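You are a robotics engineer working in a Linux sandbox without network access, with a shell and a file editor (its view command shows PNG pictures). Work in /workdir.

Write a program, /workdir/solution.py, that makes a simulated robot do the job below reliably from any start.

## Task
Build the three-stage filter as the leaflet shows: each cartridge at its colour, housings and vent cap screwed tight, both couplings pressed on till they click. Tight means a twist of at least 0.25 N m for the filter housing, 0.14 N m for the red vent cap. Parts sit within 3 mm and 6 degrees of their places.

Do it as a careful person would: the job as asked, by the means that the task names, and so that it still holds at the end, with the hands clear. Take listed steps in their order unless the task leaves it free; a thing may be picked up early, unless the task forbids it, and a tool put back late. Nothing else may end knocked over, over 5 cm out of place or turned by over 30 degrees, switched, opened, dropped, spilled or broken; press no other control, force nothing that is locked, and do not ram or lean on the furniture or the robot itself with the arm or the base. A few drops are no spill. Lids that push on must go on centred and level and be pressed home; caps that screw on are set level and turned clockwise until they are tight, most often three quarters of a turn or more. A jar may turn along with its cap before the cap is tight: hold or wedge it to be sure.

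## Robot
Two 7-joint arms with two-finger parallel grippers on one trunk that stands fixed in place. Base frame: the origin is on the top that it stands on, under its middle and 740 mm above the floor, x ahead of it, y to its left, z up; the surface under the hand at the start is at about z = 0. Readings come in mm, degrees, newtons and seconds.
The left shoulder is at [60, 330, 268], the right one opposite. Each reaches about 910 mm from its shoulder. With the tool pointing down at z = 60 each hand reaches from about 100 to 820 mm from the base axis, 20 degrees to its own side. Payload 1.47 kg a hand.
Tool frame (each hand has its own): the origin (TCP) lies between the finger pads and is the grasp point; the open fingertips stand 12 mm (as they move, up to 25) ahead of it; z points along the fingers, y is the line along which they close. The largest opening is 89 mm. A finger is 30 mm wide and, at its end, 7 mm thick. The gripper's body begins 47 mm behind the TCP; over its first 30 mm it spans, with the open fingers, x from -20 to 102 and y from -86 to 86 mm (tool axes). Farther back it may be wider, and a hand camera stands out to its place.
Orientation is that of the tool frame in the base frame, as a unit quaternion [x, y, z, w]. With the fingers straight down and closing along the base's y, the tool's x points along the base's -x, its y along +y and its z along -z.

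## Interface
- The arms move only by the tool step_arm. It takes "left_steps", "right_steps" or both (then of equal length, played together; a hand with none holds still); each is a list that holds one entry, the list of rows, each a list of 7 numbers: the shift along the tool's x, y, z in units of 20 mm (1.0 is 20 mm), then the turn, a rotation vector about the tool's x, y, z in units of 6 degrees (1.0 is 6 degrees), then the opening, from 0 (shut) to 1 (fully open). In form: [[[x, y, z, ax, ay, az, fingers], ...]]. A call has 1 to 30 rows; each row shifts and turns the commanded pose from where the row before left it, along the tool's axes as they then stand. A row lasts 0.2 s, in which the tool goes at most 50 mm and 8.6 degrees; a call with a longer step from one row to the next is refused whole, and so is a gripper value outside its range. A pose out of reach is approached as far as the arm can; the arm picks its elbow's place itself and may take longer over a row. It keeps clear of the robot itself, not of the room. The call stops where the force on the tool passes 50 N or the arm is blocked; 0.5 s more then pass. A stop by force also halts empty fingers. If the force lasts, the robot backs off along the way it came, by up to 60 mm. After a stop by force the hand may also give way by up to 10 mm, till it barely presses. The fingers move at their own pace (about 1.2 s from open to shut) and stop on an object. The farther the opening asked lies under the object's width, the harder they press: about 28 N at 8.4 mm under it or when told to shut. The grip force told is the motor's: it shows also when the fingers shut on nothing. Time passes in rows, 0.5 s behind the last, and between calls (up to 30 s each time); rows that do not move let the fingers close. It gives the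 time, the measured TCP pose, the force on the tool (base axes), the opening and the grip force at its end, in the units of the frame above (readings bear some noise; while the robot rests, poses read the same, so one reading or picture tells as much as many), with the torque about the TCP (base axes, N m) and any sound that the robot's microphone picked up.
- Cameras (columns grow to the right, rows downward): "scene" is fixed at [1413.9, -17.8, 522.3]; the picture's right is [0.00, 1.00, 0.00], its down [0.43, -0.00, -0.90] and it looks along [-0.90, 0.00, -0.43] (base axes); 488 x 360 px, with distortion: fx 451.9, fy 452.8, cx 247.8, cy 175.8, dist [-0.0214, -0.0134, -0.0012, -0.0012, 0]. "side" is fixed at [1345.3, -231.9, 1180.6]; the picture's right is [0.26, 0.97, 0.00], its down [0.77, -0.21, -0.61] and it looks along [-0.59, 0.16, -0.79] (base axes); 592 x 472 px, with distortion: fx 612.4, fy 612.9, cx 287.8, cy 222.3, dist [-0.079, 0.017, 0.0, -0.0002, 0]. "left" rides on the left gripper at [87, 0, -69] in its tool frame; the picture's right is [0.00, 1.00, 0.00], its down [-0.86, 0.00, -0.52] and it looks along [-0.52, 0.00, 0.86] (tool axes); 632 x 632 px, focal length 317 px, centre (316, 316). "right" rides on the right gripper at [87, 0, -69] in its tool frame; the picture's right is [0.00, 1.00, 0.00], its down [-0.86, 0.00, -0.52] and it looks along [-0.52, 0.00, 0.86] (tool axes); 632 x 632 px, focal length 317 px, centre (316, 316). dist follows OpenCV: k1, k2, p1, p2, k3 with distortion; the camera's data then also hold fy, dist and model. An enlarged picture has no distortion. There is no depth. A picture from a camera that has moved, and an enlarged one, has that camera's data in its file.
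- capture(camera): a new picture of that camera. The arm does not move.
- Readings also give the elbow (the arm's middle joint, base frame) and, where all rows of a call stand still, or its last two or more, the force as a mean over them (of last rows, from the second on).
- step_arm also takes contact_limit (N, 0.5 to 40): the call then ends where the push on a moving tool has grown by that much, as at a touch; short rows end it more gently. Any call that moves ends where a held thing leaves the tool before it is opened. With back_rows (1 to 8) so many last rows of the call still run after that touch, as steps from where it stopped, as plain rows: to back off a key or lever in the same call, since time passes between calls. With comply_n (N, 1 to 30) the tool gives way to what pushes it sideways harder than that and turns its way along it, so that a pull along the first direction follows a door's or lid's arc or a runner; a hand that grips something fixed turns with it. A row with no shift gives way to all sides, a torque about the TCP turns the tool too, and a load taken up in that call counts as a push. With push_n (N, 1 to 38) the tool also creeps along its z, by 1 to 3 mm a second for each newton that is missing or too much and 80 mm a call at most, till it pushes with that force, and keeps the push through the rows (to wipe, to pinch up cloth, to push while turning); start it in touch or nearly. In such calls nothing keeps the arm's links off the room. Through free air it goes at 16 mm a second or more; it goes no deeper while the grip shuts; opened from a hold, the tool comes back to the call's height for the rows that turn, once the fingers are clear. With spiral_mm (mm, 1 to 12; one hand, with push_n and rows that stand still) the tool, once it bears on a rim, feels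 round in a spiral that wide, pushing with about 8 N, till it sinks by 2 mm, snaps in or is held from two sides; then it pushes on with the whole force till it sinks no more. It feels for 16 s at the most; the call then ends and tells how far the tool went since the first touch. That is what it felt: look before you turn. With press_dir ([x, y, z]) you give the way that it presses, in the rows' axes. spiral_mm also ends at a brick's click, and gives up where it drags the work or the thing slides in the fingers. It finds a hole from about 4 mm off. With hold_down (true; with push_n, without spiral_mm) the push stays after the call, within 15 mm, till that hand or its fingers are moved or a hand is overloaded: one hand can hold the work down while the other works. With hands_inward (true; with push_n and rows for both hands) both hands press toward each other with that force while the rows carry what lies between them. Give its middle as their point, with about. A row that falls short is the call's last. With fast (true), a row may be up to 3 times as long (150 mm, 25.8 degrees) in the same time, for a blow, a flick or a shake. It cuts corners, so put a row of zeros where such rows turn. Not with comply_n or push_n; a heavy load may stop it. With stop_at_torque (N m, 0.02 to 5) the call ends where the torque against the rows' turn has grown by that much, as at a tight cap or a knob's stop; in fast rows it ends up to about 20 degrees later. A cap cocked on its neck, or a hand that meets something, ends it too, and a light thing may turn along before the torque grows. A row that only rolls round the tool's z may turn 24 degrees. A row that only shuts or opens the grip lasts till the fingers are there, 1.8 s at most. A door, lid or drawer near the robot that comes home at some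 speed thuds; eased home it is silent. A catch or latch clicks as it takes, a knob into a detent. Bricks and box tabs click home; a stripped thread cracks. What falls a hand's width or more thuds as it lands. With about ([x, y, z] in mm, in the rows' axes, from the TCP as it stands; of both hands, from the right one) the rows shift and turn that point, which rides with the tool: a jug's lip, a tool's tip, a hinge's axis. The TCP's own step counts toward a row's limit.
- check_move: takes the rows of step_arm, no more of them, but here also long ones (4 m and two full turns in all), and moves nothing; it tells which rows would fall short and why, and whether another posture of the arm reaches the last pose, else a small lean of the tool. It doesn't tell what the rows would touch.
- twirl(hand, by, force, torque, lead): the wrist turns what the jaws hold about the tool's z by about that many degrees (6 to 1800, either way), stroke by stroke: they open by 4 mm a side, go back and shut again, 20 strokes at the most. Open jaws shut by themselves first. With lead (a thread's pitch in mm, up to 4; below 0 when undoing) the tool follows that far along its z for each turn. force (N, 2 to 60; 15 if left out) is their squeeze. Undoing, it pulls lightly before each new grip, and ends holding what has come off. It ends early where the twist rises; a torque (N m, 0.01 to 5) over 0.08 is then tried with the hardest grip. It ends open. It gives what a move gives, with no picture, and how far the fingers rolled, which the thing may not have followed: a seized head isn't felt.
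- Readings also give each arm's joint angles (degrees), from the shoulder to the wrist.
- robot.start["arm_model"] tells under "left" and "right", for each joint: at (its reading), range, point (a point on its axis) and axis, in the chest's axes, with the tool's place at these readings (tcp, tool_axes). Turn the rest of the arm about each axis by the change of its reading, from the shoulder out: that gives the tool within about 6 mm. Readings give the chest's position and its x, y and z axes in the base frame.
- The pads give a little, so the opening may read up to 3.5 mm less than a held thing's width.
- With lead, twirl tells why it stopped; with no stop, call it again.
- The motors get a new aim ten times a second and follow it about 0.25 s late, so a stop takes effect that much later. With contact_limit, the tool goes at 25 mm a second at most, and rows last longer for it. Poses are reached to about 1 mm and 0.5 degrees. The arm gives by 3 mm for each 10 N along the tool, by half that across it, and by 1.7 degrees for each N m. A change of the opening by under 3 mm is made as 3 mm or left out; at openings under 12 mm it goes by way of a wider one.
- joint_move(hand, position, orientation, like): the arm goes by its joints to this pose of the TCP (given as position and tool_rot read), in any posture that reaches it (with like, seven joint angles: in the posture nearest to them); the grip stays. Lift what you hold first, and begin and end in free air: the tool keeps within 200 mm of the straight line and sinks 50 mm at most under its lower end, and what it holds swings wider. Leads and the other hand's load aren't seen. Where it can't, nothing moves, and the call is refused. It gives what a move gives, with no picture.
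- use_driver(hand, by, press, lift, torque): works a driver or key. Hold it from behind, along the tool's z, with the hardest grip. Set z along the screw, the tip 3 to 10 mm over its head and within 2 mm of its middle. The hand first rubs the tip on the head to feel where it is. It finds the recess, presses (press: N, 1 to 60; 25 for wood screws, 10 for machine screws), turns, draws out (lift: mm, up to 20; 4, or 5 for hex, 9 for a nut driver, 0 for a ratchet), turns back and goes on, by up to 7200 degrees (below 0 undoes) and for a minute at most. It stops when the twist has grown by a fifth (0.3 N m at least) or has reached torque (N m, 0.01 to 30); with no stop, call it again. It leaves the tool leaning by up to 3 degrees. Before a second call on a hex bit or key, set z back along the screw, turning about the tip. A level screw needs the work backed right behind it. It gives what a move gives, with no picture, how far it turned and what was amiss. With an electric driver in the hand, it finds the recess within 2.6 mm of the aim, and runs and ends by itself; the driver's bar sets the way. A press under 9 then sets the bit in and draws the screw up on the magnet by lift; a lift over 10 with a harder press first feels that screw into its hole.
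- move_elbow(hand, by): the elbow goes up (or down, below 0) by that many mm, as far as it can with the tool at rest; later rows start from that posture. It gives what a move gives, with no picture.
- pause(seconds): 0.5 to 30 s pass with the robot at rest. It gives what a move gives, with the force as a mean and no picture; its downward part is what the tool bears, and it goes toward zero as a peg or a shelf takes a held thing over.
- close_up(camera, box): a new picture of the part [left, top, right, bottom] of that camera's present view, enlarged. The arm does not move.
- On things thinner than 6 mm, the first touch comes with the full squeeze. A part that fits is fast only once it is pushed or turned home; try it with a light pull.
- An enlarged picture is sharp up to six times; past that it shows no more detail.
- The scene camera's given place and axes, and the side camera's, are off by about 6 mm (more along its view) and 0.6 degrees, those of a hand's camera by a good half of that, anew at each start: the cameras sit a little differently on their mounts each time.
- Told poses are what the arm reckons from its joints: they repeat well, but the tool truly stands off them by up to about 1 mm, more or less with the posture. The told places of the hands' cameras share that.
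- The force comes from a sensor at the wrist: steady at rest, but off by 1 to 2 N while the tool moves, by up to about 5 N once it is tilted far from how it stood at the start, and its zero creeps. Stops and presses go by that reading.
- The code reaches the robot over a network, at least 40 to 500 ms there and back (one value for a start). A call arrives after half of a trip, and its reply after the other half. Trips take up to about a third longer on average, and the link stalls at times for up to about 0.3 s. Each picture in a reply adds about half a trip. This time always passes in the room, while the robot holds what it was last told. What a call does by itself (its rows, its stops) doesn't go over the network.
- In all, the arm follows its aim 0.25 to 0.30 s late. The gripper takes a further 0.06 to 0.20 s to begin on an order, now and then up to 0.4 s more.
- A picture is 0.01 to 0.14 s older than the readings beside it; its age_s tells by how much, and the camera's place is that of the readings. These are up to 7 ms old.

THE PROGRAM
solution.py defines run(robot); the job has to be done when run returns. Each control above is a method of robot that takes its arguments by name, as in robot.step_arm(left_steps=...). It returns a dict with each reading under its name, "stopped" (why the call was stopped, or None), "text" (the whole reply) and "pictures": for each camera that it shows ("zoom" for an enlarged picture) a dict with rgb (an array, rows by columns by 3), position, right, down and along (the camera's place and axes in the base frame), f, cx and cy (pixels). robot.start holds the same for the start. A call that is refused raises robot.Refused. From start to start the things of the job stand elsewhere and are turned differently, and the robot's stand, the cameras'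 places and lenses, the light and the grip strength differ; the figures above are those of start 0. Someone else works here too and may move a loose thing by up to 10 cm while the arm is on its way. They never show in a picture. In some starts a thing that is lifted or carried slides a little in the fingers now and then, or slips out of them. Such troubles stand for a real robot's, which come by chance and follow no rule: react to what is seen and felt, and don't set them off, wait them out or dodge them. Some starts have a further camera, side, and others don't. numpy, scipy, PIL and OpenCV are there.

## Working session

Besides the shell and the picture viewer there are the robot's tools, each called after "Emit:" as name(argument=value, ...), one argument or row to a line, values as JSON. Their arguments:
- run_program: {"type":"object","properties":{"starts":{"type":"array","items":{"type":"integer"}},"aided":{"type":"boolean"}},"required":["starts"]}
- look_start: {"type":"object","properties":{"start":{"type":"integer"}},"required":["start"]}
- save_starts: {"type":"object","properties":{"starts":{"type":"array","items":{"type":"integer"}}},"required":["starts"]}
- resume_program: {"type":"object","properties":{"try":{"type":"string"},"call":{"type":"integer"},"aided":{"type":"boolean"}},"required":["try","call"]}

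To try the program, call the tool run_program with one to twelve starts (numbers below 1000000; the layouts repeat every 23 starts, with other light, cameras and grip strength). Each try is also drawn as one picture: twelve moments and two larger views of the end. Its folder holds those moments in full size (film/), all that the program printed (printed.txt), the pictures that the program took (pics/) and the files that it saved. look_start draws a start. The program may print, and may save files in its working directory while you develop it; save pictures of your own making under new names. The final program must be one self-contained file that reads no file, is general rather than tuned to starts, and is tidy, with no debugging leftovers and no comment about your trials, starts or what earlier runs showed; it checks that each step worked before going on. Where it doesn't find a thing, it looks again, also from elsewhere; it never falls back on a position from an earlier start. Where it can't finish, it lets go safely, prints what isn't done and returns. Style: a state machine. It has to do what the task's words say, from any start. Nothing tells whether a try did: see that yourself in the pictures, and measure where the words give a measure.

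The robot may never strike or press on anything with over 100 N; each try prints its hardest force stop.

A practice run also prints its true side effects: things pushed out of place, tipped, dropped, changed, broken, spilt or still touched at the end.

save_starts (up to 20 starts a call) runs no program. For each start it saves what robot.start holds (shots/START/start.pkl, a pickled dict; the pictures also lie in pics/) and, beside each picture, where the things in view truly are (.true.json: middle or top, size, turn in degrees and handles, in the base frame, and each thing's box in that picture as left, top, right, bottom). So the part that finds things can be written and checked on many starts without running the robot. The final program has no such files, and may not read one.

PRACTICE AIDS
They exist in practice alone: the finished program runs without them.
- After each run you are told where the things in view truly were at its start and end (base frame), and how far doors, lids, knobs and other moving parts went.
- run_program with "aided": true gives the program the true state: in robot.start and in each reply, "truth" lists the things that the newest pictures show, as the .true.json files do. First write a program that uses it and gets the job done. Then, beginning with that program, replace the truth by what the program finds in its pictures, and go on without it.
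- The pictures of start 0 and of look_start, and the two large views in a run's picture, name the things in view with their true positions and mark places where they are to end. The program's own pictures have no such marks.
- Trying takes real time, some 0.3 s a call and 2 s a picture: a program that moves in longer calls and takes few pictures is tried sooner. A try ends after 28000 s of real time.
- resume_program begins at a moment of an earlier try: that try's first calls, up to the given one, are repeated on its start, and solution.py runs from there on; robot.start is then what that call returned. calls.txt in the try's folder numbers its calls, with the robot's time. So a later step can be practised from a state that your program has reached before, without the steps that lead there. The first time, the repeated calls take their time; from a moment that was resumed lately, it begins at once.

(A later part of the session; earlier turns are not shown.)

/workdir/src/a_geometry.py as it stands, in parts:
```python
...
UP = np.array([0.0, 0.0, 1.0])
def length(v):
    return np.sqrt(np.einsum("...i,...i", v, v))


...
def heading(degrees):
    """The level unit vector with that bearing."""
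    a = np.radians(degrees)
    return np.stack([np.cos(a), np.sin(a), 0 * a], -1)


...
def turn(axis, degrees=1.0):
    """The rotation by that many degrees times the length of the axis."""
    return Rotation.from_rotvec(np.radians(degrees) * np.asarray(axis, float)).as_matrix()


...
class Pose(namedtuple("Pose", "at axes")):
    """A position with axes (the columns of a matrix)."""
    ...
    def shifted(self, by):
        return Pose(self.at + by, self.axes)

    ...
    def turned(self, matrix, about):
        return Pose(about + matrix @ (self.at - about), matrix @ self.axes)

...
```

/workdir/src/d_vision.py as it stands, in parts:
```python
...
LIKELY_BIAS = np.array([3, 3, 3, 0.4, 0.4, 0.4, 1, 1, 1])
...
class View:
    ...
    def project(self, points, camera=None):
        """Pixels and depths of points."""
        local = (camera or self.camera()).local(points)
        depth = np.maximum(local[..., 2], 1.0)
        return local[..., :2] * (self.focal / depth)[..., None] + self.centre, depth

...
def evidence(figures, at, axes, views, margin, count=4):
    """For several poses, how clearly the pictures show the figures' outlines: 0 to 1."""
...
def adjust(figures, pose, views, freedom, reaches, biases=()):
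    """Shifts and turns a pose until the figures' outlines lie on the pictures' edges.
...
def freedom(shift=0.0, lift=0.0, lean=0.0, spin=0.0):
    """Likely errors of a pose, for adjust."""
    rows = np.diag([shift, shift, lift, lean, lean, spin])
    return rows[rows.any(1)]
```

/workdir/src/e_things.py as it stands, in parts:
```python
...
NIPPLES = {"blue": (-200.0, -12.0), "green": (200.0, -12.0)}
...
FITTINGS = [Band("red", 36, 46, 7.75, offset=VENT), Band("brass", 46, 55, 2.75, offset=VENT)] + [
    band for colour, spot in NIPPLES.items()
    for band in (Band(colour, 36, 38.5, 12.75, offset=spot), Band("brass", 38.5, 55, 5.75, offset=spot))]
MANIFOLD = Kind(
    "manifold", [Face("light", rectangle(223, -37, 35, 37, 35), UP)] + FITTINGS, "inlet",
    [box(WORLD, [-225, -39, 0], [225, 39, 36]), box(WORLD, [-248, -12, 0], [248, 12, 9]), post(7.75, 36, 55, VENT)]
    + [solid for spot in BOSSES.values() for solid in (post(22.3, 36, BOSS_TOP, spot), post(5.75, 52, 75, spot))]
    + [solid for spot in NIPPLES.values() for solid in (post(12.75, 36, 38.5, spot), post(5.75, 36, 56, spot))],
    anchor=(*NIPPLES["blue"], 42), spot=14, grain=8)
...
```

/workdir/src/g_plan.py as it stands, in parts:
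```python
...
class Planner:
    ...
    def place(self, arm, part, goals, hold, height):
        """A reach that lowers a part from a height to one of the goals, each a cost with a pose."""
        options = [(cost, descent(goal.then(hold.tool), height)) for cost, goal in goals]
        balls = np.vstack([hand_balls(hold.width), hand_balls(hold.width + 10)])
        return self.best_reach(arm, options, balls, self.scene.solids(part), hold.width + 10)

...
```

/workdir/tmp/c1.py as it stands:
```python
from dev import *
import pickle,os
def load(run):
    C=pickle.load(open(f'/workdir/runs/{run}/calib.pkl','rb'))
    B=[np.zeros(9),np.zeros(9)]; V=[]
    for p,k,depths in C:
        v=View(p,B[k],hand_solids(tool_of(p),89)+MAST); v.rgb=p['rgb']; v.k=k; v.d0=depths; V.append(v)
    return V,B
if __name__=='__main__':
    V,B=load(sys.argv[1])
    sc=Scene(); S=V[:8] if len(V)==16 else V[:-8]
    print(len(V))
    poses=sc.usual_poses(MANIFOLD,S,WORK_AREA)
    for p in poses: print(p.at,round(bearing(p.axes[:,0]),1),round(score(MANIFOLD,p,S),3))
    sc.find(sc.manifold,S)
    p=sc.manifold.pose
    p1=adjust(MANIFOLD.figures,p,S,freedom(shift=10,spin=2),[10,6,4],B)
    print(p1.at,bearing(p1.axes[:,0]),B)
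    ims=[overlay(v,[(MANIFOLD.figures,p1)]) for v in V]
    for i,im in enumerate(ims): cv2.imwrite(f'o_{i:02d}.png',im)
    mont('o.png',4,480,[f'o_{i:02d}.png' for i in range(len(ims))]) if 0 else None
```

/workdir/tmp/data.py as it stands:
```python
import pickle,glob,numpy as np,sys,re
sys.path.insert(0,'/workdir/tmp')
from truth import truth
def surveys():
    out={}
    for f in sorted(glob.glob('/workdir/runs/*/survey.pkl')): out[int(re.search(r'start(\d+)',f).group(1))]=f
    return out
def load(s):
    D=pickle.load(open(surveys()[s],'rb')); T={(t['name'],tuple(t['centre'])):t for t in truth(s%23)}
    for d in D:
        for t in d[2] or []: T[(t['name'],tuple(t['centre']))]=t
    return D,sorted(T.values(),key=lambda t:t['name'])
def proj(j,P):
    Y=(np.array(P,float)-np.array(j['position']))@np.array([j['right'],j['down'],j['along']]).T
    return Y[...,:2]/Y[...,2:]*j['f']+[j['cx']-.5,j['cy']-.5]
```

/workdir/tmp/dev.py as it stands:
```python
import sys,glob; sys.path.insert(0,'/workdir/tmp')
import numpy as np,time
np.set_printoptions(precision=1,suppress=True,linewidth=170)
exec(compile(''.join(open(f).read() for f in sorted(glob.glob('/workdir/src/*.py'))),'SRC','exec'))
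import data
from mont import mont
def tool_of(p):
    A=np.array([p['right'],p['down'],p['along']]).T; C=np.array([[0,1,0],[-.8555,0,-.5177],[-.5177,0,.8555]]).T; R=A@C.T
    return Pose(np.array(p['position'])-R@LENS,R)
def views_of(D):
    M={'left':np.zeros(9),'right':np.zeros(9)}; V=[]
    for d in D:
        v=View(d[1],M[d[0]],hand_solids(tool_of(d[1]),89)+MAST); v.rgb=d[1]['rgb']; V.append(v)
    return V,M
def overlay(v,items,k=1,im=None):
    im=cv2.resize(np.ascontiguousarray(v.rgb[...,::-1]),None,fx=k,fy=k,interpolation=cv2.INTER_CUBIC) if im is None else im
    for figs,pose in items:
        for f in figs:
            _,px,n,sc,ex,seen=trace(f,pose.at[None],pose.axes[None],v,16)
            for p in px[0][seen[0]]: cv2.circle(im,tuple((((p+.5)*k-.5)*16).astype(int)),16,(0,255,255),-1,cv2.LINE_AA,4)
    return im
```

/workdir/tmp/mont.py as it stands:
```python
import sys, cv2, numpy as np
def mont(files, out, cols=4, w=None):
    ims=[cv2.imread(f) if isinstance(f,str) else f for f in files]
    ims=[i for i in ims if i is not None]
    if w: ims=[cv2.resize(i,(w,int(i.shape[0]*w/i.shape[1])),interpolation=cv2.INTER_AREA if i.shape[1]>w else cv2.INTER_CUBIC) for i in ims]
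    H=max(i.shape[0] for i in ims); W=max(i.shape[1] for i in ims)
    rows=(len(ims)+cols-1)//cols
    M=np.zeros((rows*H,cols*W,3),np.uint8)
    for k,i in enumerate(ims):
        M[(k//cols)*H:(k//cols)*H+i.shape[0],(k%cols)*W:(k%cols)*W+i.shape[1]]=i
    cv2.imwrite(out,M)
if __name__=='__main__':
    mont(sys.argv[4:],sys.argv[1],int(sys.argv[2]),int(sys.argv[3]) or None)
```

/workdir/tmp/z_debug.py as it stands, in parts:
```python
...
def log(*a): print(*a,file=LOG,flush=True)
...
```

View /workdir/tmp/o.png

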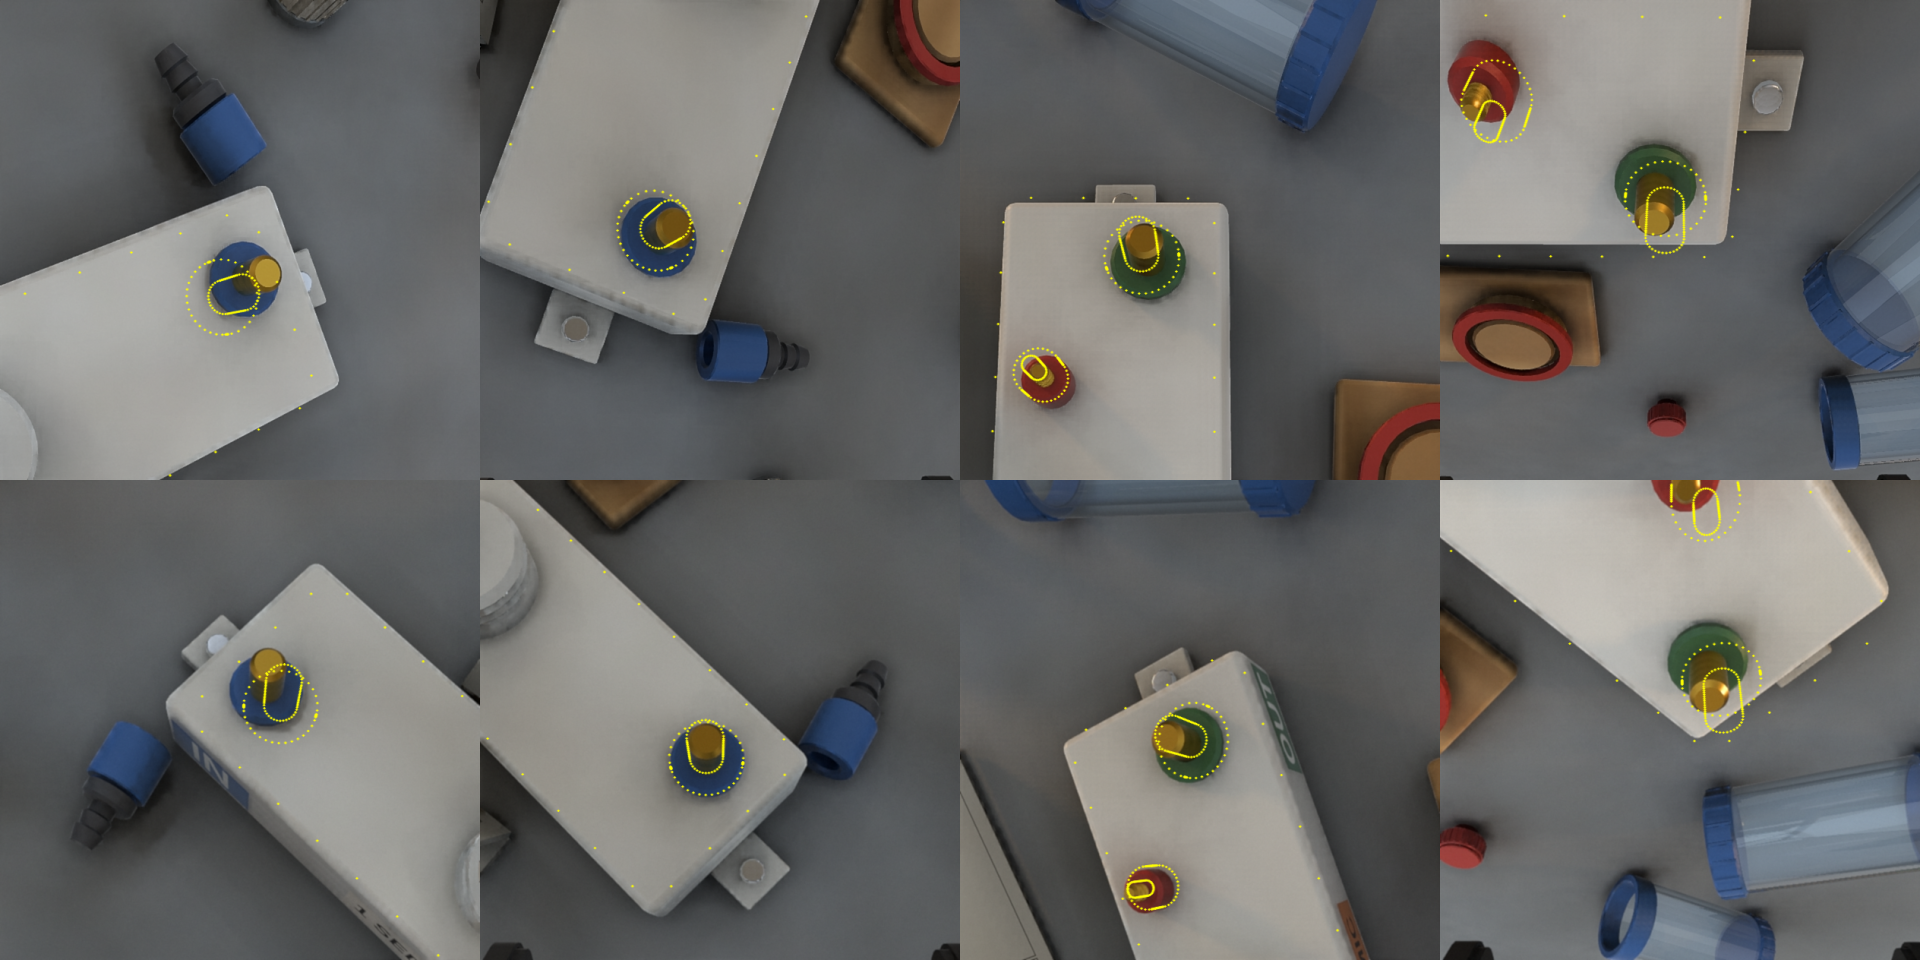

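```bash
cd /workdir/tmp && nproc && cat > c2.py <<'EOF'
import os; os.environ['OMP_NUM_THREADS']='1'; os.environ['OPENBLAS_NUM_THREADS']='1'
from c1 import *
import re,multiprocessing as mp
cv2.setNumThreads(1)
def ref(run):
    L=[l for l in open(f'/workdir/runs/{run}/log.txt') if l.startswith('  manifold')][1]
    m=re.match(r'\s+manifold \[(.*?)\] (\S+)',L); at=np.array([float(x) for x in m.group(1).split()])
    if run=='070_start141': return Pose(np.array([500.,-10,0]),np.eye(3))
    return Pose(at,turn(UP,float(m.group(2))))
def fit(figs,p,V,B,re): return adjust(figs,p,V,freedom(shift=10,spin=2),re,B)
def S0(p,V,B): return fit(FITTINGS,fit(MANIFOLD.figures,p,V,B,[8,5]),V,B,[3,2,1.2,.8])
def S1(p,V,B): return fit(FITTINGS,fit(MANIFOLD.figures,p,V,B,[24,16,12,8,5]),V,B,[3,2,1.2,.8])
def S2(p,V,B):
    p=fit(MANIFOLD.figures,p,V[-8:],B,[24,16,10,6])
    return fit(FITTINGS,p,V,B,[4,3,2,1.2,.8])
def job(run):
    V,B=load(run); R=ref(run); out=[]; rng=np.random.default_rng(1)
    for v in V: v.depths=v.d0
    for S in (S0,S1,S2):
        row=[]; t=time.process_time()
        for a in (0,90,200,300):
            for b in B: b[:]=rng.normal(size=9)*LIKELY_BIAS*.7
            p=S(R.shifted(16*heading(a)).turned(turn(UP,rng.normal()),R.at),V,B)
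            ev=min(evidence(FITTINGS,p.at[None],p.axes[None],[v],1.0,8)[0] for v in V[-8:])
            row.append(f'{length(p.at-R.at):4.1f}/{ev:.2f}')
        out.append(' '.join(row)+f' ({(time.process_time()-t)/4:.0f}s)')
    return run,out
if __name__=='__main__':
    runs=sorted(os.path.basename(os.path.dirname(f)) for f in glob.glob('/workdir/runs/0[5-9][6-9]*/calib.pkl')+glob.glob('/workdir/runs/070*/calib.pkl'))
    runs=runs[-int(sys.argv[1]):]
    with mp.Pool(4) as P:
        for run,out in P.imap(job,runs): print(run,' | '.join(out),flush=True)
EOF
timeout 560 python3 c2.py 16
```

```text
2
059_start80  8.1/-0.00  0.9/0.00  1.2/0.09 10.9/-0.00 (1s) |  0.0/0.25  0.0/0.29  0.1/0.22  0.0/0.28 (2s) |  0.0/0.26  0.0/0.24  0.0/0.24  0.1/0.24 (1s)
059_start84  0.3/0.02  0.3/0.09  2.2/-0.00  2.8/-0.00 (1s) |  0.1/0.04  0.2/0.02  0.3/0.07  0.6/0.08 (1s) |  0.2/0.07  0.3/0.09  0.3/0.04  0.3/0.08 (1s)
059_start88  3.7/0.01  0.3/0.09  0.2/0.06  0.0/0.19 (1s) |  0.0/0.25  0.0/0.25  0.1/0.13  0.2/0.13 (2s) |  0.2/0.22  0.1/0.01  0.1/0.15  0.1/0.17 (1s)
059_start94  3.6/-0.00 11.3/-0.00  0.4/0.21  3.4/-0.00 (1s) |  0.0/0.22  0.1/0.23  0.1/0.23  0.0/0.23 (1s) |  0.1/0.21  0.0/0.23  0.1/0.33  0.0/0.23 (1s)
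066_start100  0.1/0.27  0.1/0.29  2.3/0.03  1.0/0.02 (1s) |  0.2/0.28  0.2/0.31  0.2/0.30  0.1/0.50 (1s) |  0.2/0.26  0.0/0.37  0.0/0.25  0.2/0.26 (1s)
066_start103  0.4/0.17  0.2/0.25  1.2/-0.00  0.7/0.00 (1s) |  0.1/0.24  0.1/0.21  0.1/0.24  0.1/0.22 (2s) |  0.1/0.28  0.1/0.24  0.1/0.21  0.1/0.29 (1s)
066_start107  0.8/0.03  1.8/-0.00  1.9/-0.00  5.6/-0.00 (1s) |  0.6/0.05  0.6/0.03  0.6/0.03  0.4/0.05 (1s) |  0.8/0.03  0.5/0.05  0.5/0.15  0.7/0.03 (1s)
066_start108  1.8/0.09  0.1/0.28  0.2/0.19  0.1/0.20 (1s) |  0.1/0.17  0.2/0.28  0.2/0.15  0.1/0.26 (1s) |  0.2/0.29  0.1/0.24  0.1/0.24  0.2/0.29 (1s)
066_start95  3.5/-0.00  0.5/0.24 14.9/-0.01 16.6/-0.01 (1s) |  0.1/0.24  0.0/0.28  0.1/0.15  0.2/0.15 (1s) |  0.1/0.23  0.1/0.17  0.1/0.16  0.1/0.23 (1s)
066_start96 14.2/-0.00  0.1/0.26  0.7/-0.00  0.7/0.15 (1s) |  0.1/0.26  0.1/0.26  0.1/0.25  0.1/0.25 (1s) |  0.0/0.44  0.0/0.44  0.1/0.26  0.1/0.25 (1s)
070_start109  2.8/-0.00  4.7/-0.02  0.1/0.24 10.5/-0.01 (1s) |  0.1/0.29  0.1/0.29  0.1/0.24  0.1/0.20 (1s) |  0.2/0.23  0.1/0.29  0.2/0.25  0.2/0.28 (1s)
070_start111  6.9/-0.00  4.8/-0.00  0.1/0.42 12.3/-0.00 (1s) |  0.1/0.40  0.1/0.09  0.0/0.36  0.1/0.14 (1s) |  0.1/0.25  0.1/0.13  0.1/0.29  0.2/0.28 (1s)
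070_start117 13.6/-0.00  2.6/0.03  0.1/0.25  0.3/0.36 (1s) |  0.1/0.21  0.1/0.23  0.2/0.23  0.0/0.18 (1s) |  0.1/0.22  0.1/0.18  0.1/0.18  0.0/0.27 (1s)
070_start118  0.0/0.38  1.5/0.04  1.0/0.09  0.0/0.37 (1s) |  0.5/0.12  0.4/0.04  0.1/0.08  0.4/0.10 (1s) |  0.1/0.33  0.1/0.21  0.1/0.20  0.0/0.26 (1s)
070_start130  0.3/0.06  0.5/0.07  2.6/0.01  1.9/-0.00 (1s) |  0.4/0.03  0.5/0.05  0.4/0.05  0.4/0.03 (1s) |  0.4/0.04  0.4/0.05  0.4/0.04  0.4/0.03 (1s)
070_start141  7.7/0.00  0.5/0.25 14.3/-0.00 11.2/-0.01 (1s) |  0.6/0.26  0.7/0.22  0.7/0.26  0.6/0.26 (1s) |  0.6/0.26  0.6/0.25  0.6/0.25  0.6/0.26 (1s)
```

```bash
cd /workdir/tmp && cat > c3.py <<'EOF'
from c2 import *
def S3(p,V,B):
    p=fit(MANIFOLD.figures,p,V[-8:],B,[24,18,12,8,5])
    return fit(FITTINGS,p,V,B,[5,3,2,1.2,.8,.8])
def job(run):
    V,B=load(run); R=ref(run); out=[]; rng=np.random.default_rng(2)
    for v in V: v.depths=v.d0
    for S,d in ((S0,16),(S3,16),(S3,28)):
        row=[]; t=time.process_time()
        for a in (45,160,270):
            for b in B: b[:]=rng.normal(size=9)*LIKELY_BIAS*.7
            p=S(R.shifted(d*heading(a)).turned(turn(UP,rng.normal()),R.at),V,B)
            ev=evidence(FITTINGS,p.at[None],p.axes[None],V[-8:],1.0,8)[0]
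            row.append(f'{length(p.at-R.at):4.1f}/{ev:.2f}')
        out.append(' '.join(row))
        if S is S3 and d==16: each=np.array([evidence(FITTINGS,p.at[None],p.axes[None],[v],1.0,8)[0] for v in V[-8:]])
    return run,out,each
if __name__=='__main__':
    runs=sorted(os.path.basename(os.path.dirname(f)) for f in glob.glob('/workdir/runs/05[6-9]*/calib.pkl')+glob.glob('/workdir/runs/0[67]*/calib.pkl'))
    with mp.Pool(2) as P:
        for run,out,each in P.imap(job,runs): print(run[4:].ljust(8),' | '.join(out),(each*100).astype(int),flush=True)
EOF
timeout 570 python3 c3.py
```

```text
start55   0.1/0.62  0.9/0.44  3.7/0.35 |  0.2/0.60  0.2/0.56  0.2/0.62 |  0.1/0.65  0.1/0.62 20.6/0.24 [29 16 47 41 37 43 46 46]
start56   0.6/0.62  1.2/0.66  1.1/0.45 |  0.2/0.69  0.2/0.69  1.2/0.66 |  0.2/0.68  0.2/0.68  0.2/0.68 [ 0  8 18 31 55 50 65 67]
start58   3.5/0.15  1.7/0.40  9.0/0.26 |  0.1/0.57  0.2/0.58  0.1/0.64 |  0.2/0.58  0.2/0.57  0.2/0.60 [43 39 56 49 31 31 38 34]
start59   0.4/0.49  0.1/0.47  7.8/0.26 |  0.1/0.50  0.2/0.52  0.1/0.51 |  0.2/0.40  0.1/0.47  0.1/0.48 [34 37 33 32 16 19 31 20]
start62   1.0/0.35  0.1/0.50  8.4/0.41 |  0.0/0.52  0.1/0.51  0.0/0.49 |  0.1/0.49  0.2/0.50 19.4/0.06 [19 21 22 33 12 15 40 38]
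start63   0.3/0.66 13.2/0.01 17.8/0.01 |  0.1/0.69  0.1/0.68  0.1/0.67 |  0.1/0.71  0.1/0.71  0.1/0.70 [51 40 63 59 15 27 38 36]
start48   3.7/0.14  5.2/0.04  7.7/0.06 |  0.3/0.61  0.3/0.62  0.0/0.60 |  0.3/0.60  0.2/0.61  0.2/0.64 [49 48 44 56  9 17 24 13]
start63   0.2/0.63  8.9/0.05 10.9/0.03 |  0.6/0.50  0.1/0.55  0.1/0.59 |  0.1/0.62  0.1/0.54  0.1/0.52 [44 40 53 47 14 26 16 24]
start64   0.9/0.63  0.0/0.57  3.3/0.20 |  0.2/0.58  0.1/0.56  0.2/0.57 |  0.1/0.58 17.8/0.01  0.1/0.56 [39 35 52 52 13  3 16 14]
start66   1.1/0.38  1.0/0.43  0.2/0.56 |  0.4/0.46  0.3/0.43  0.4/0.44 |  0.3/0.46  0.4/0.48  0.2/0.57 [15  3 13 17 36 27 26 32]
start67   0.9/0.56  0.3/0.61  9.1/0.24 |  0.2/0.67  0.1/0.66  0.2/0.67 |  0.1/0.75  0.2/0.67  0.2/0.69 [49 47 59 65 31 19 33 30]
start68   0.2/0.41  1.5/0.42  9.1/0.29 |  0.0/0.63  0.1/0.74  0.1/0.74 |  0.1/0.68  0.1/0.74  0.1/0.75 [53 50 62 58 47 54 61 50]
start70   1.6/0.43  5.4/0.18 11.1/0.12 |  0.3/0.49  0.2/0.49  0.3/0.65 |  0.2/0.62  0.2/0.64  0.1/0.65 [46 37 54 51 37 14 36 56]
start71   2.5/0.21 13.3/0.01 14.2/0.27 |  0.0/0.67  0.2/0.68  0.1/0.65 |  0.1/0.66  0.1/0.67  0.4/0.61 [44 48 59 55 29 30 25 32]
start73   3.3/0.33  6.4/0.10  9.3/0.30 |  0.1/0.65  0.1/0.66  0.2/0.66 |  0.1/0.66  0.1/0.71  0.1/0.53 [23 13 33 33 51 47 61 62]
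start74   1.3/0.29  4.6/0.23 11.8/0.12 |  0.3/0.48  0.2/0.50  0.3/0.47 |  0.4/0.56  0.3/0.53  0.3/0.64 [22  8 17 23 30 28 40 27]
start75   0.3/0.64  0.4/0.62  9.0/0.23 |  0.2/0.61  0.2/0.61  0.2/0.56 |  0.2/0.60  0.2/0.62 17.5/0.18 [43 31 46 58 12 10 14 14]
start86   0.8/0.58  3.5/0.07  1.0/0.32 |  0.2/0.43  0.1/0.42  0.2/0.44 |  0.2/0.42  0.2/0.45  0.2/0.45 [25 23 36 37  6  5 17 18]
start72   6.2/0.04  0.7/0.59  2.3/0.22 |  0.1/0.67  0.1/0.62  0.2/0.65 |  0.2/0.64  0.2/0.65  0.1/0.46 [ 7 24 34 31 47 46 62 59]
start77   6.0/0.07  5.8/0.10  0.4/0.43 |  0.1/0.48  0.2/0.51  0.1/0.48 |  0.2/0.48  0.2/0.51  0.1/0.50 [17 24 29 29 22 22 36 24]
start80   9.0/0.11  0.1/0.67 10.4/0.09 |  0.0/0.68  0.1/0.67  0.0/0.65 |  0.1/0.67  0.0/0.67  0.1/0.66 [45 46 52 55 24 24 25 48]
start84   1.8/0.19 11.8/0.01  1.8/0.23 |  0.2/0.65  0.3/0.48  0.3/0.59 |  0.2/0.52  0.4/0.67  0.2/0.60 [ 8  6 16 15 42 47 53 53]
start88   0.4/0.41  0.4/0.52  0.1/0.59 |  0.0/0.65  0.1/0.60  0.1/0.57 |  8.5/0.19  0.2/0.57  0.0/0.67 [28 20 41 35 34 16 42 41]
start94   0.3/0.56  3.1/0.10  3.8/0.23 |  0.1/0.67  0.1/0.61  0.2/0.71 |  0.1/0.59  0.1/0.58  0.0/0.58 [49 43 59 64 42 42 53 57]
start100  1.3/0.36  0.3/0.60  2.1/0.34 |  0.2/0.58  0.1/0.72  0.1/0.70 |  0.2/0.64  0.1/0.56  0.0/0.71 [33 31 44 35 51 50 62 63]
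start103  2.3/0.31  0.1/0.58  6.9/0.18 |  0.1/0.70  0.2/0.59  0.1/0.59 |  4.6/0.22  0.2/0.70  0.1/0.67 [34 29 27 45 22 36 40 40]
start107  1.3/0.21  0.5/0.65  5.7/0.02 |  0.8/0.32  0.8/0.32  0.6/0.30 |  0.5/0.30  0.6/0.62  0.9/0.32 [ 9 10 16 14 14  3 21 18]
start108  1.2/0.41  0.2/0.53  9.1/0.33 |  0.1/0.56  0.1/0.52  0.1/0.57 |  7.4/0.03  0.1/0.55  0.1/0.58 [33 38 28 41 28 23 34 39]
start95   1.0/0.58  2.6/0.29 20.5/0.13 |  0.1/0.67  0.1/0.65  0.1/0.63 |  0.1/0.64  0.1/0.62  0.1/0.66 [41 32 50 57 31 28 39 19]
start96   0.5/0.64  1.2/0.58  8.7/0.33 |  0.1/0.74  0.0/0.75  0.1/0.74 |  0.1/0.74  0.0/0.71  0.1/0.74 [48 50 60 64 53 44 60 64]
start109  0.1/0.59  0.2/0.57  2.5/0.12 |  0.1/0.57  0.1/0.57  0.1/0.57 |  0.1/0.59  0.1/0.60  0.1/0.58 [28 33 42 45 30 27 16 33]
start111  4.8/0.12  0.2/0.68  1.8/0.43 |  0.1/0.62  0.1/0.56  0.1/0.65 |  0.1/0.66  0.1/0.60  0.2/0.70 [38 41 42 53 50 28 57 58]
start117  0.6/0.52 15.8/0.02  2.3/0.38 |  0.1/0.68  0.1/0.53  0.1/0.55 |  0.1/0.53  0.0/0.60  0.1/0.57 [31 30 37 42 30 18 27 31]
start118  1.7/0.41  0.4/0.44  0.1/0.46 |  0.1/0.58  0.2/0.42  0.2/0.43 | 19.1/0.26  0.0/0.69  0.1/0.45 [24  9 35 14 17 18 15 36]
start130  0.3/0.56  3.6/0.18  9.5/0.10 |  0.4/0.58  0.4/0.59  0.4/0.59 |  0.4/0.57  0.4/0.59  0.4/0.59 [15  3 19 21 43 37 46 56]
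start141  5.2/0.16  7.5/0.23 12.8/0.07 |  0.7/0.69  0.6/0.68  0.6/0.68 |  0.7/0.68  0.7/0.69  7.6/0.24 [49 50 65 62 39 36 38 25]
```

```bash
cd /workdir/tmp && cat > c4.py <<'EOF'
from c2 import *
def A(p,V,B):
    p=fit(MANIFOLD.figures,p,V[-8:],B,[24,18,12,8,5])
    return fit(FITTINGS,p,V,B,[5,3,2,1.2,.8,.8])
def Bq(p,V,B):
    p=fit(MANIFOLD.figures,p,V[-8:],B,[24,18,12,8,5])
    p=fit(FITTINGS,p,V[-8:],B,[5,3,2,1.2])
    return fit(FITTINGS,p,V,B,[2,1.2,.8])
def C(p,V,B):
    p=fit(MANIFOLD.figures,p,V[-8:],B,[24,18,12,8,5])
    return fit(FITTINGS,p,V[-8:],B,[5,3,2,1.2,.8])
def D(p,V,B):
    p=fit(MANIFOLD.figures,p,V[-8:],B,[24,18,12,8,5])
    return fit(FITTINGS,p,V,B,[5,5,3,3,3,2,2,2,1.2,1.2,.8])
def job(run):
    V,B=load(run); R=ref(run); out=[]
    for v in V: v.depths=v.d0
    for S in (A,Bq,C,D):
        row=[]; rng=np.random.default_rng(2); bs=[]
        for a in (45,160,270):
            for b in B: b[:]=rng.normal(size=9)*LIKELY_BIAS*.7
            p=S(R.shifted(14*heading(a)).turned(turn(UP,rng.normal()),R.at),V,B)
            ev=evidence(FITTINGS,p.at[None],p.axes[None],V[-8:],1.0,8)[0]
            row.append(f'{ev:.2f}'); bs.append(np.array(B)/LIKELY_BIAS)
        out.append(' '.join(row)+f' sd{np.std(bs,0).max():.2f} d{length(p.at-R.at):.1f}')
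    return run,out
if __name__=='__main__':
    runs='056_start56 056_start59 057_start66 058_start70 058_start74 058_start86 059_start77 059_start84 066_start107 070_start118 070_start130 070_start141'.split()
    with mp.Pool(2) as P:
        for run,out in P.imap(job,runs): print(run[4:].ljust(8),' | '.join(out),flush=True)
EOF
timeout 570 python3 c4.py
```

```text
start56  0.70 0.68 0.69 sd0.11 d0.2 | 0.68 0.68 0.69 sd0.10 d0.2 | 0.66 0.69 0.68 sd0.23 d0.2 | 0.70 0.64 0.69 sd0.43 d0.2
start59  0.52 0.46 0.45 sd0.41 d0.2 | 0.49 0.57 0.52 sd0.26 d0.1 | 0.44 0.58 0.53 sd0.52 d0.1 | 0.47 0.54 0.59 sd0.45 d0.2
start66  0.45 0.47 0.44 sd0.36 d0.3 | 0.57 0.66 0.56 sd0.19 d0.0 | 0.67 0.66 0.67 sd0.33 d0.1 | 0.54 0.47 0.52 sd0.12 d0.3
start70  0.51 0.61 0.48 sd0.28 d0.2 | 0.62 0.56 0.65 sd0.53 d0.3 | 0.55 0.54 0.48 sd0.32 d0.3 | 0.68 0.65 0.55 sd0.44 d0.1
start74  0.51 0.61 0.56 sd0.71 d0.2 | 0.51 0.56 0.52 sd0.22 d0.4 | 0.56 0.54 0.55 sd0.52 d0.3 | 0.50 0.46 0.50 sd0.97 d0.4
start86  0.44 0.43 0.44 sd0.06 d0.2 | 0.43 0.47 0.45 sd0.26 d0.2 | 0.42 0.42 0.42 sd0.26 d0.2 | 0.43 0.42 0.43 sd0.24 d0.2
start77  0.47 0.48 0.48 sd0.13 d0.2 | 0.47 0.47 0.48 sd0.15 d0.2 | 0.66 0.49 0.51 sd0.28 d0.2 | 0.47 0.47 0.48 sd0.21 d0.1
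start84  0.52 0.63 0.67 sd0.10 d0.3 | 0.52 0.60 0.59 sd0.11 d0.2 | 0.67 0.67 0.67 sd0.28 d0.4 | 0.54 0.65 0.66 sd0.09 d0.3
start107 0.32 0.32 0.31 sd0.19 d0.7 | 0.33 0.30 0.32 sd0.37 d0.7 | 0.32 0.30 0.33 sd0.26 d1.0 | 0.32 0.32 0.32 sd0.31 d0.9
start118 0.68 0.43 0.70 sd0.32 d0.0 | 0.68 0.68 0.68 sd0.08 d0.0 | 0.71 0.69 0.70 sd0.38 d0.0 | 0.40 0.41 0.46 sd0.52 d0.1
start130 0.57 0.58 0.63 sd0.04 d0.4 | 0.59 0.58 0.56 sd0.07 d0.4 | 0.59 0.60 0.59 sd0.15 d0.4 | 0.58 0.57 0.55 sd0.06 d0.4
start141 0.68 0.68 0.69 sd0.06 d0.7 | 0.68 0.68 0.68 sd0.08 d0.6 | 0.68 0.69 0.69 sd0.09 d0.7 | 0.68 0.68 0.68 sd0.05 d0.6
```

```bash
cd /workdir/tmp && cat > c5.py <<'EOF'
from c4 import *
run=sys.argv[1]
V,B=load(run); R=ref(run)
for v in V: v.depths=v.d0
import dev
_ls=least_squares
def ls(f,x,**k):
    r=_ls(f,x,**k); print('nfev',r.nfev,'status',r.status,'cost',round(r.cost,1),'n',len(r.fun),'swell',round(r.x[3],2)); return r
adjust.__globals__['least_squares']=ls
p=Bq(R.shifted(14*heading(45)),V,B)
print(p.at,np.round(B,2),evidence(FITTINGS,p.at[None],p.axes[None],V[-8:],1.0,8))
for i,v in enumerate(V[-8:]):
    im=overlay(v,[(FITTINGS,p)],2); c=v.project(p.place([*(NIPPLES['blue'] if i%4<2 else NIPPLES['green']),45]))[0]*2
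    x,y=np.clip(c.astype(int),240,im.shape[0]-240); cv2.imwrite(f'o_{i:02d}.png',im[y-240:y+240,x-240:x+240])
EOF
python3 c5.py 066_start107; grep "  manifold" ../runs/066_start107/log.txt; python3 mont.py o.png 4 480 o_0[0-7].png
```

```text
nfev 10 status 0 cost 7.4 n 226 swell -0.11
nfev 10 status 0 cost 4.2 n 214 swell -0.08
nfev 10 status 0 cost 3.8 n 182 swell -0.18
nfev 7 status 2 cost 2.3 n 155 swell -0.37
nfev 7 status 2 cost 2.6 n 147 swell -0.52
nfev 8 status 2 cost 1.7 n 132 swell -0.41
nfev 9 status 2 cost 3.4 n 142 swell -0.54
nfev 9 status 2 cost 6.3 n 132 swell -0.35
nfev 9 status 2 cost 7.1 n 112 swell -0.42
nfev 10 status 0 cost 11.0 n 328 swell -0.5
nfev 10 status 0 cost 17.4 n 338 swell -0.47
nfev 10 status 0 cost 13.9 n 327 swell -0.43
[276.7 147.5   0. ] [[-0.6  0.3 -0.5 -0.3 -0.2 -0.2  0.7  0.1 -0.2]
 [-3.   0.   0.9 -0.2  0.1 -0.1 -0.7 -0.1  0.4]] [0.3]
  manifold [280.9 144.8   0. ] -134.79 [[0.36, -2.23, 4.74, 0.27, 0.09, 0.06, -0.02, -0.07, -0.47], [-0.59, -0.85, 2.69, 0.29, 0.35, 0.04, -0.01, 0.09, -0.6]] missing []
  manifold [276.  147.9   0. ] -135.02 [[0.62, -1.75, 6.75, -0.33, -0.35, -0.06, 1.02, -0.32, -0.11], [-3.57, -0.2, 6.13, 0.06, 0.32, -0.04, -1.02, 0.31, -0.19]] missing []
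```

View /workdir/tmp/o.png

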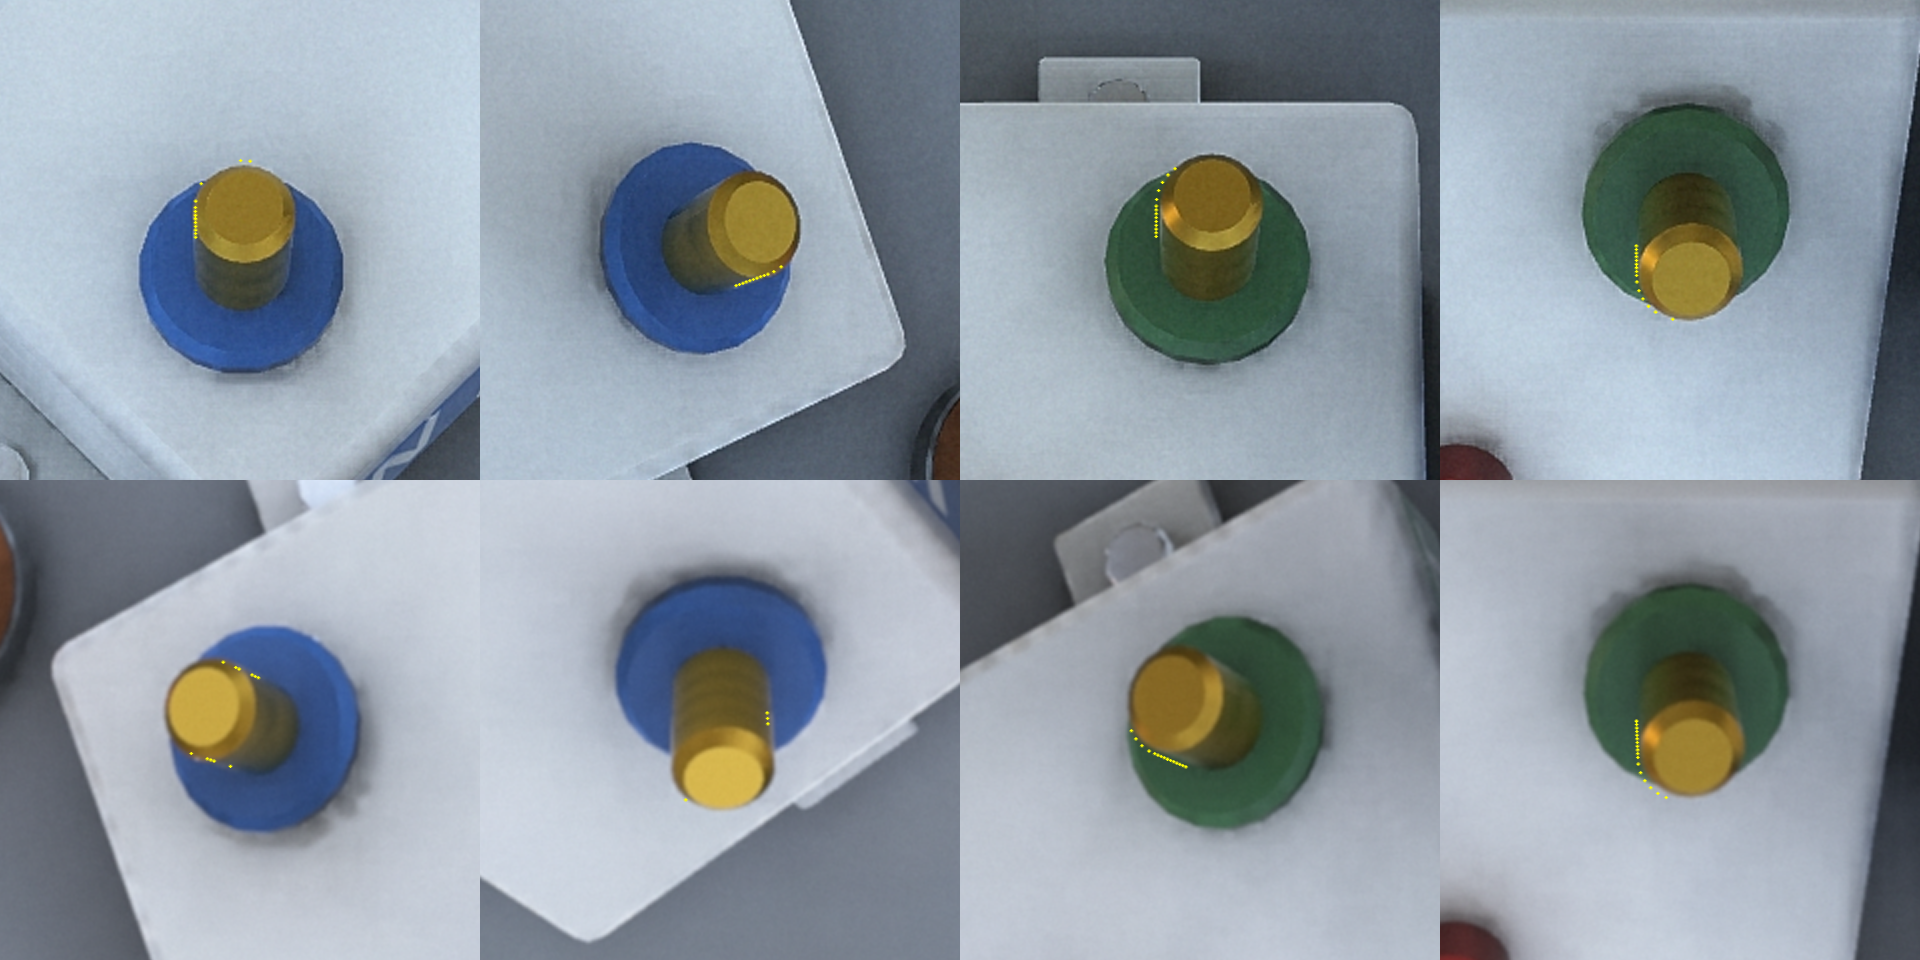

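```bash
cd /workdir/tmp && sed -i 's/for v in V: v.depths=v.d0/pass/' c2.py c3.py c4.py c5.py && timeout 280 python3 c4.py
```

```text
start56  0.73 0.73 0.73 sd0.04 d0.0 | 0.73 0.73 0.73 sd0.03 d0.0 | 0.74 0.74 0.74 sd0.04 d0.2 | 0.73 0.73 0.73 sd0.02 d0.0
start59  0.74 0.74 0.74 sd0.03 d0.1 | 0.74 0.74 0.74 sd0.03 d0.0 | 0.74 0.74 0.74 sd0.06 d0.1 | 0.74 0.74 0.74 sd0.05 d0.1
start66  0.73 0.73 0.73 sd0.03 d0.0 | 0.73 0.73 0.73 sd0.05 d0.0 | 0.73 0.73 0.73 sd0.10 d0.1 | 0.73 0.73 0.73 sd0.03 d0.0
start70  0.74 0.74 0.74 sd0.02 d0.0 | 0.74 0.74 0.74 sd0.04 d0.0 | 0.74 0.74 0.74 sd0.05 d0.2 | 0.74 0.74 0.74 sd0.03 d0.0
start74  0.62 0.62 0.62 sd0.10 d0.1 | 0.63 0.62 0.63 sd0.04 d0.1 | 0.63 0.63 0.63 sd0.11 d0.4 | 0.63 0.63 0.63 sd0.17 d0.0
start86  0.71 0.71 0.71 sd0.06 d0.1 | 0.71 0.71 0.71 sd0.06 d0.1 | 0.71 0.71 0.71 sd0.07 d0.1 | 0.71 0.71 0.71 sd0.07 d0.0
start77  0.72 0.72 0.72 sd0.06 d0.0 | 0.72 0.72 0.72 sd0.05 d0.0 | 0.72 0.72 0.72 sd0.10 d0.0 | 0.72 0.72 0.72 sd0.04 d0.0
start84  0.75 0.75 0.75 sd0.04 d0.1 | 0.75 0.75 0.75 sd0.02 d0.0 | 0.75 0.75 0.75 sd0.08 d0.0 | 0.75 0.75 0.75 sd0.02 d0.1
start107 0.74 0.74 0.74 sd0.04 d0.1 | 0.74 0.74 0.74 sd0.03 d0.1 | 0.74 0.74 0.74 sd0.11 d0.2 | 0.74 0.74 0.74 sd0.05 d0.1
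start118 0.71 0.71 0.71 sd0.05 d0.0 | 0.71 0.71 0.71 sd0.03 d0.0 | 0.72 0.72 0.72 sd0.05 d0.1 | 0.71 0.71 0.71 sd0.07 d0.0
start130 0.75 0.75 0.75 sd0.02 d0.0 | 0.75 0.75 0.75 sd0.03 d0.0 | 0.75 0.75 0.75 sd0.10 d0.2 | 0.75 0.75 0.75 sd0.02 d0.0
start141 0.72 0.72 0.72 sd0.03 d0.7 | 0.73 0.72 0.72 sd0.04 d0.7 | 0.73 0.73 0.73 sd0.06 d0.7 | 0.72 0.72 0.73 sd0.03 d0.7
```

```bash
cd /workdir/tmp && cat > c6.py <<'EOF'
from c2 import *
def S3(p,V,B):
    p=fit(MANIFOLD.figures,p,V[-8:],B,[24,18,12,8,5])
    return fit(FITTINGS,p,V,B,[5,3,2,1.2,.8])
def job(run):
    V,B=load(run); R=ref(run); out=[]; rng=np.random.default_rng(2)
    for S,d in ((S0,16),(S3,16),(S3,28)):
        row=[]; t=time.process_time()
        for a in (45,160,270):
            for b in B: b[:]=rng.normal(size=9)*LIKELY_BIAS*.7
            p=S(R.shifted(d*heading(a)).turned(turn(UP,rng.normal()),R.at),V,B)
            ev=min(evidence(FITTINGS,p.at[None],p.axes[None],W,0.8,8)[0] for W in (V[-8:-4],V[-4:]))
            row.append(f'{length(p.at-R.at):4.1f}/{ev:.2f}')
        out.append(' '.join(row))
    return run,out
if __name__=='__main__':
    runs=sorted(os.path.basename(os.path.dirname(f)) for f in glob.glob('/workdir/runs/05[6-9]*/calib.pkl')+glob.glob('/workdir/runs/0[67]*/calib.pkl'))
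    with mp.Pool(2) as P:
        for run,out in P.imap(job,runs): print(run[4:].ljust(8),' | '.join(out),flush=True)
EOF
timeout 570 python3 c6.py
```

```text
start55   8.9/0.02 11.0/0.03  1.7/0.50 |  0.0/0.66  0.0/0.66  0.0/0.66 |  0.0/0.66  0.0/0.66 21.6/0.20
start56   7.5/0.24 12.7/0.01  9.5/0.31 |  0.0/0.67  0.0/0.67  0.0/0.67 |  0.0/0.67  0.0/0.67  9.1/0.23
start58   9.8/0.04 16.7/0.01 11.6/0.02 |  0.1/0.67  0.1/0.68  0.1/0.68 |  9.0/0.24  0.1/0.68  0.1/0.67
start59  12.1/0.02 14.3/0.01  1.9/0.30 |  0.0/0.69  0.1/0.69  0.1/0.68 |  0.1/0.68  0.1/0.68  8.5/0.23
start62  13.2/0.01  9.6/0.03  0.4/0.60 |  0.0/0.65  0.0/0.65  0.0/0.66 |  0.0/0.65  0.0/0.65  9.1/0.22
start63  20.2/0.01 15.7/0.02  9.3/0.23 |  0.0/0.67  0.0/0.66  0.0/0.66 |  0.0/0.66  0.0/0.66  0.0/0.67
start48  16.3/0.00 19.1/0.01 11.4/0.05 |  0.0/0.65  0.1/0.65  0.0/0.65 |  0.0/0.65  0.0/0.65  0.1/0.65
start63  20.0/0.01 15.0/0.01  7.6/0.24 |  0.0/0.66  0.1/0.65  0.0/0.66 |  0.0/0.66  0.0/0.66  0.2/0.66
start64   7.3/0.07 16.3/0.00 10.4/0.17 |  0.1/0.70  0.0/0.71  0.1/0.71 |  0.1/0.70  0.0/0.70 23.1/0.23
start66   0.0/0.68 10.9/0.05  6.7/0.23 |  0.0/0.67  0.0/0.67  0.0/0.68 |  0.0/0.67  0.0/0.67 30.9/0.01
start67   9.6/0.03  7.9/0.06 14.1/0.18 |  0.1/0.70  0.1/0.69  0.1/0.69 |  0.1/0.70  0.1/0.69  0.0/0.70
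start68  10.9/0.07 13.2/0.03  8.8/0.35 |  0.1/0.69  0.1/0.69  0.1/0.69 |  0.1/0.69  0.1/0.69  9.2/0.24
start70  15.4/0.01 16.0/0.00  0.1/0.68 |  0.0/0.68  0.0/0.68  0.0/0.68 |  0.0/0.68  0.0/0.68  8.3/0.23
start71   5.1/0.02 18.0/0.03  9.3/0.22 |  0.1/0.68  0.1/0.68  0.1/0.68 |  0.1/0.68  0.1/0.69  0.3/0.66
start73  12.7/0.12 11.8/0.04  9.1/0.05 |  0.1/0.66  0.1/0.66  0.1/0.66 |  0.1/0.66  0.1/0.66 10.1/0.22
start74  10.3/0.03 11.2/0.01 11.6/0.21 |  0.1/0.50  0.1/0.49  0.1/0.50 |  0.1/0.49  0.1/0.50  0.1/0.49
start75   1.3/0.21  9.0/0.05  0.0/0.65 |  0.0/0.66  0.0/0.65  0.0/0.65 |  0.0/0.65  0.0/0.66  0.0/0.66
start86  13.0/0.01 15.6/0.02  8.4/0.21 |  0.0/0.64  0.0/0.64  0.1/0.65 |  0.0/0.65  0.1/0.64  0.0/0.65
start72  10.7/0.02  8.9/0.05  8.4/0.35 |  0.0/0.66  0.1/0.66  0.0/0.66 |  0.0/0.66  0.0/0.66  0.0/0.66
start77  14.0/0.02  9.5/0.04  6.0/0.22 |  0.0/0.66  0.0/0.66  0.0/0.66 |  0.0/0.66  0.0/0.66  0.0/0.66
start80  12.0/0.01  6.2/0.14 14.3/0.00 |  0.0/0.65  0.0/0.65  0.1/0.65 |  0.0/0.65  0.1/0.65  0.0/0.65
start84   9.3/0.00 19.2/0.02 16.8/0.02 |  0.1/0.69  0.1/0.69  0.1/0.70 |  0.1/0.70  0.1/0.69  0.1/0.70
start88  15.6/0.03 16.4/0.02  7.9/0.37 |  0.0/0.68  0.0/0.68  0.0/0.68 |  8.8/0.22  0.0/0.68  0.0/0.69
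start94  11.4/0.03 12.2/0.03  9.1/0.13 |  0.1/0.70  0.1/0.70  0.1/0.70 |  0.1/0.70  0.1/0.70  0.0/0.70
start100  2.6/0.26  3.4/0.27  9.9/0.25 |  0.1/0.68  0.1/0.69  0.1/0.68 |  0.0/0.68  0.1/0.68  0.1/0.68
start103  0.9/0.25  8.5/0.13  1.2/0.50 |  0.0/0.69  0.1/0.69  0.0/0.69 |  0.0/0.69  0.0/0.69  0.0/0.69
start107  8.3/0.01 18.2/0.01 12.3/0.00 |  0.1/0.68  0.1/0.68  0.1/0.68 |  0.1/0.68  0.1/0.68  0.1/0.67
start108  7.7/0.04 11.9/0.02  8.4/0.23 |  0.1/0.67  0.0/0.67  0.0/0.67 |  0.0/0.67  0.1/0.67  8.8/0.22
start95   4.5/0.34  8.5/0.02 12.4/0.24 |  0.0/0.64  0.0/0.65  0.0/0.65 |  0.0/0.64  0.0/0.65  0.0/0.64
start96  12.5/0.02 10.3/0.04  9.0/0.35 |  0.0/0.69  0.0/0.69  0.0/0.69 |  0.0/0.69  0.0/0.69 10.7/0.22
start109  3.4/0.05 17.0/0.01  8.1/0.23 |  0.1/0.69  0.1/0.69  0.1/0.68 |  0.1/0.69  0.1/0.69  0.1/0.68
start111 13.1/0.01 11.0/0.04  1.1/0.33 |  0.0/0.63  0.0/0.63  0.0/0.63 |  8.7/0.23  0.0/0.62  0.0/0.63
start117 11.1/0.02 19.2/0.03 10.0/0.15 |  0.1/0.68  0.1/0.68  0.1/0.68 |  0.1/0.68  0.1/0.68  0.1/0.68
start118 13.8/0.02 10.7/0.01  8.9/0.35 |  0.0/0.66  0.0/0.66  0.0/0.66 | 19.6/0.22  0.0/0.66 20.7/0.20
start130 17.5/0.01  9.3/0.03  8.7/0.24 |  0.0/0.70  0.0/0.70  0.0/0.70 |  0.0/0.70  0.0/0.70  0.0/0.70
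start141  9.4/0.13  7.6/0.04 15.0/0.03 |  0.7/0.65  0.7/0.66  0.7/0.66 |  0.7/0.66  0.7/0.66 11.0/0.23
```

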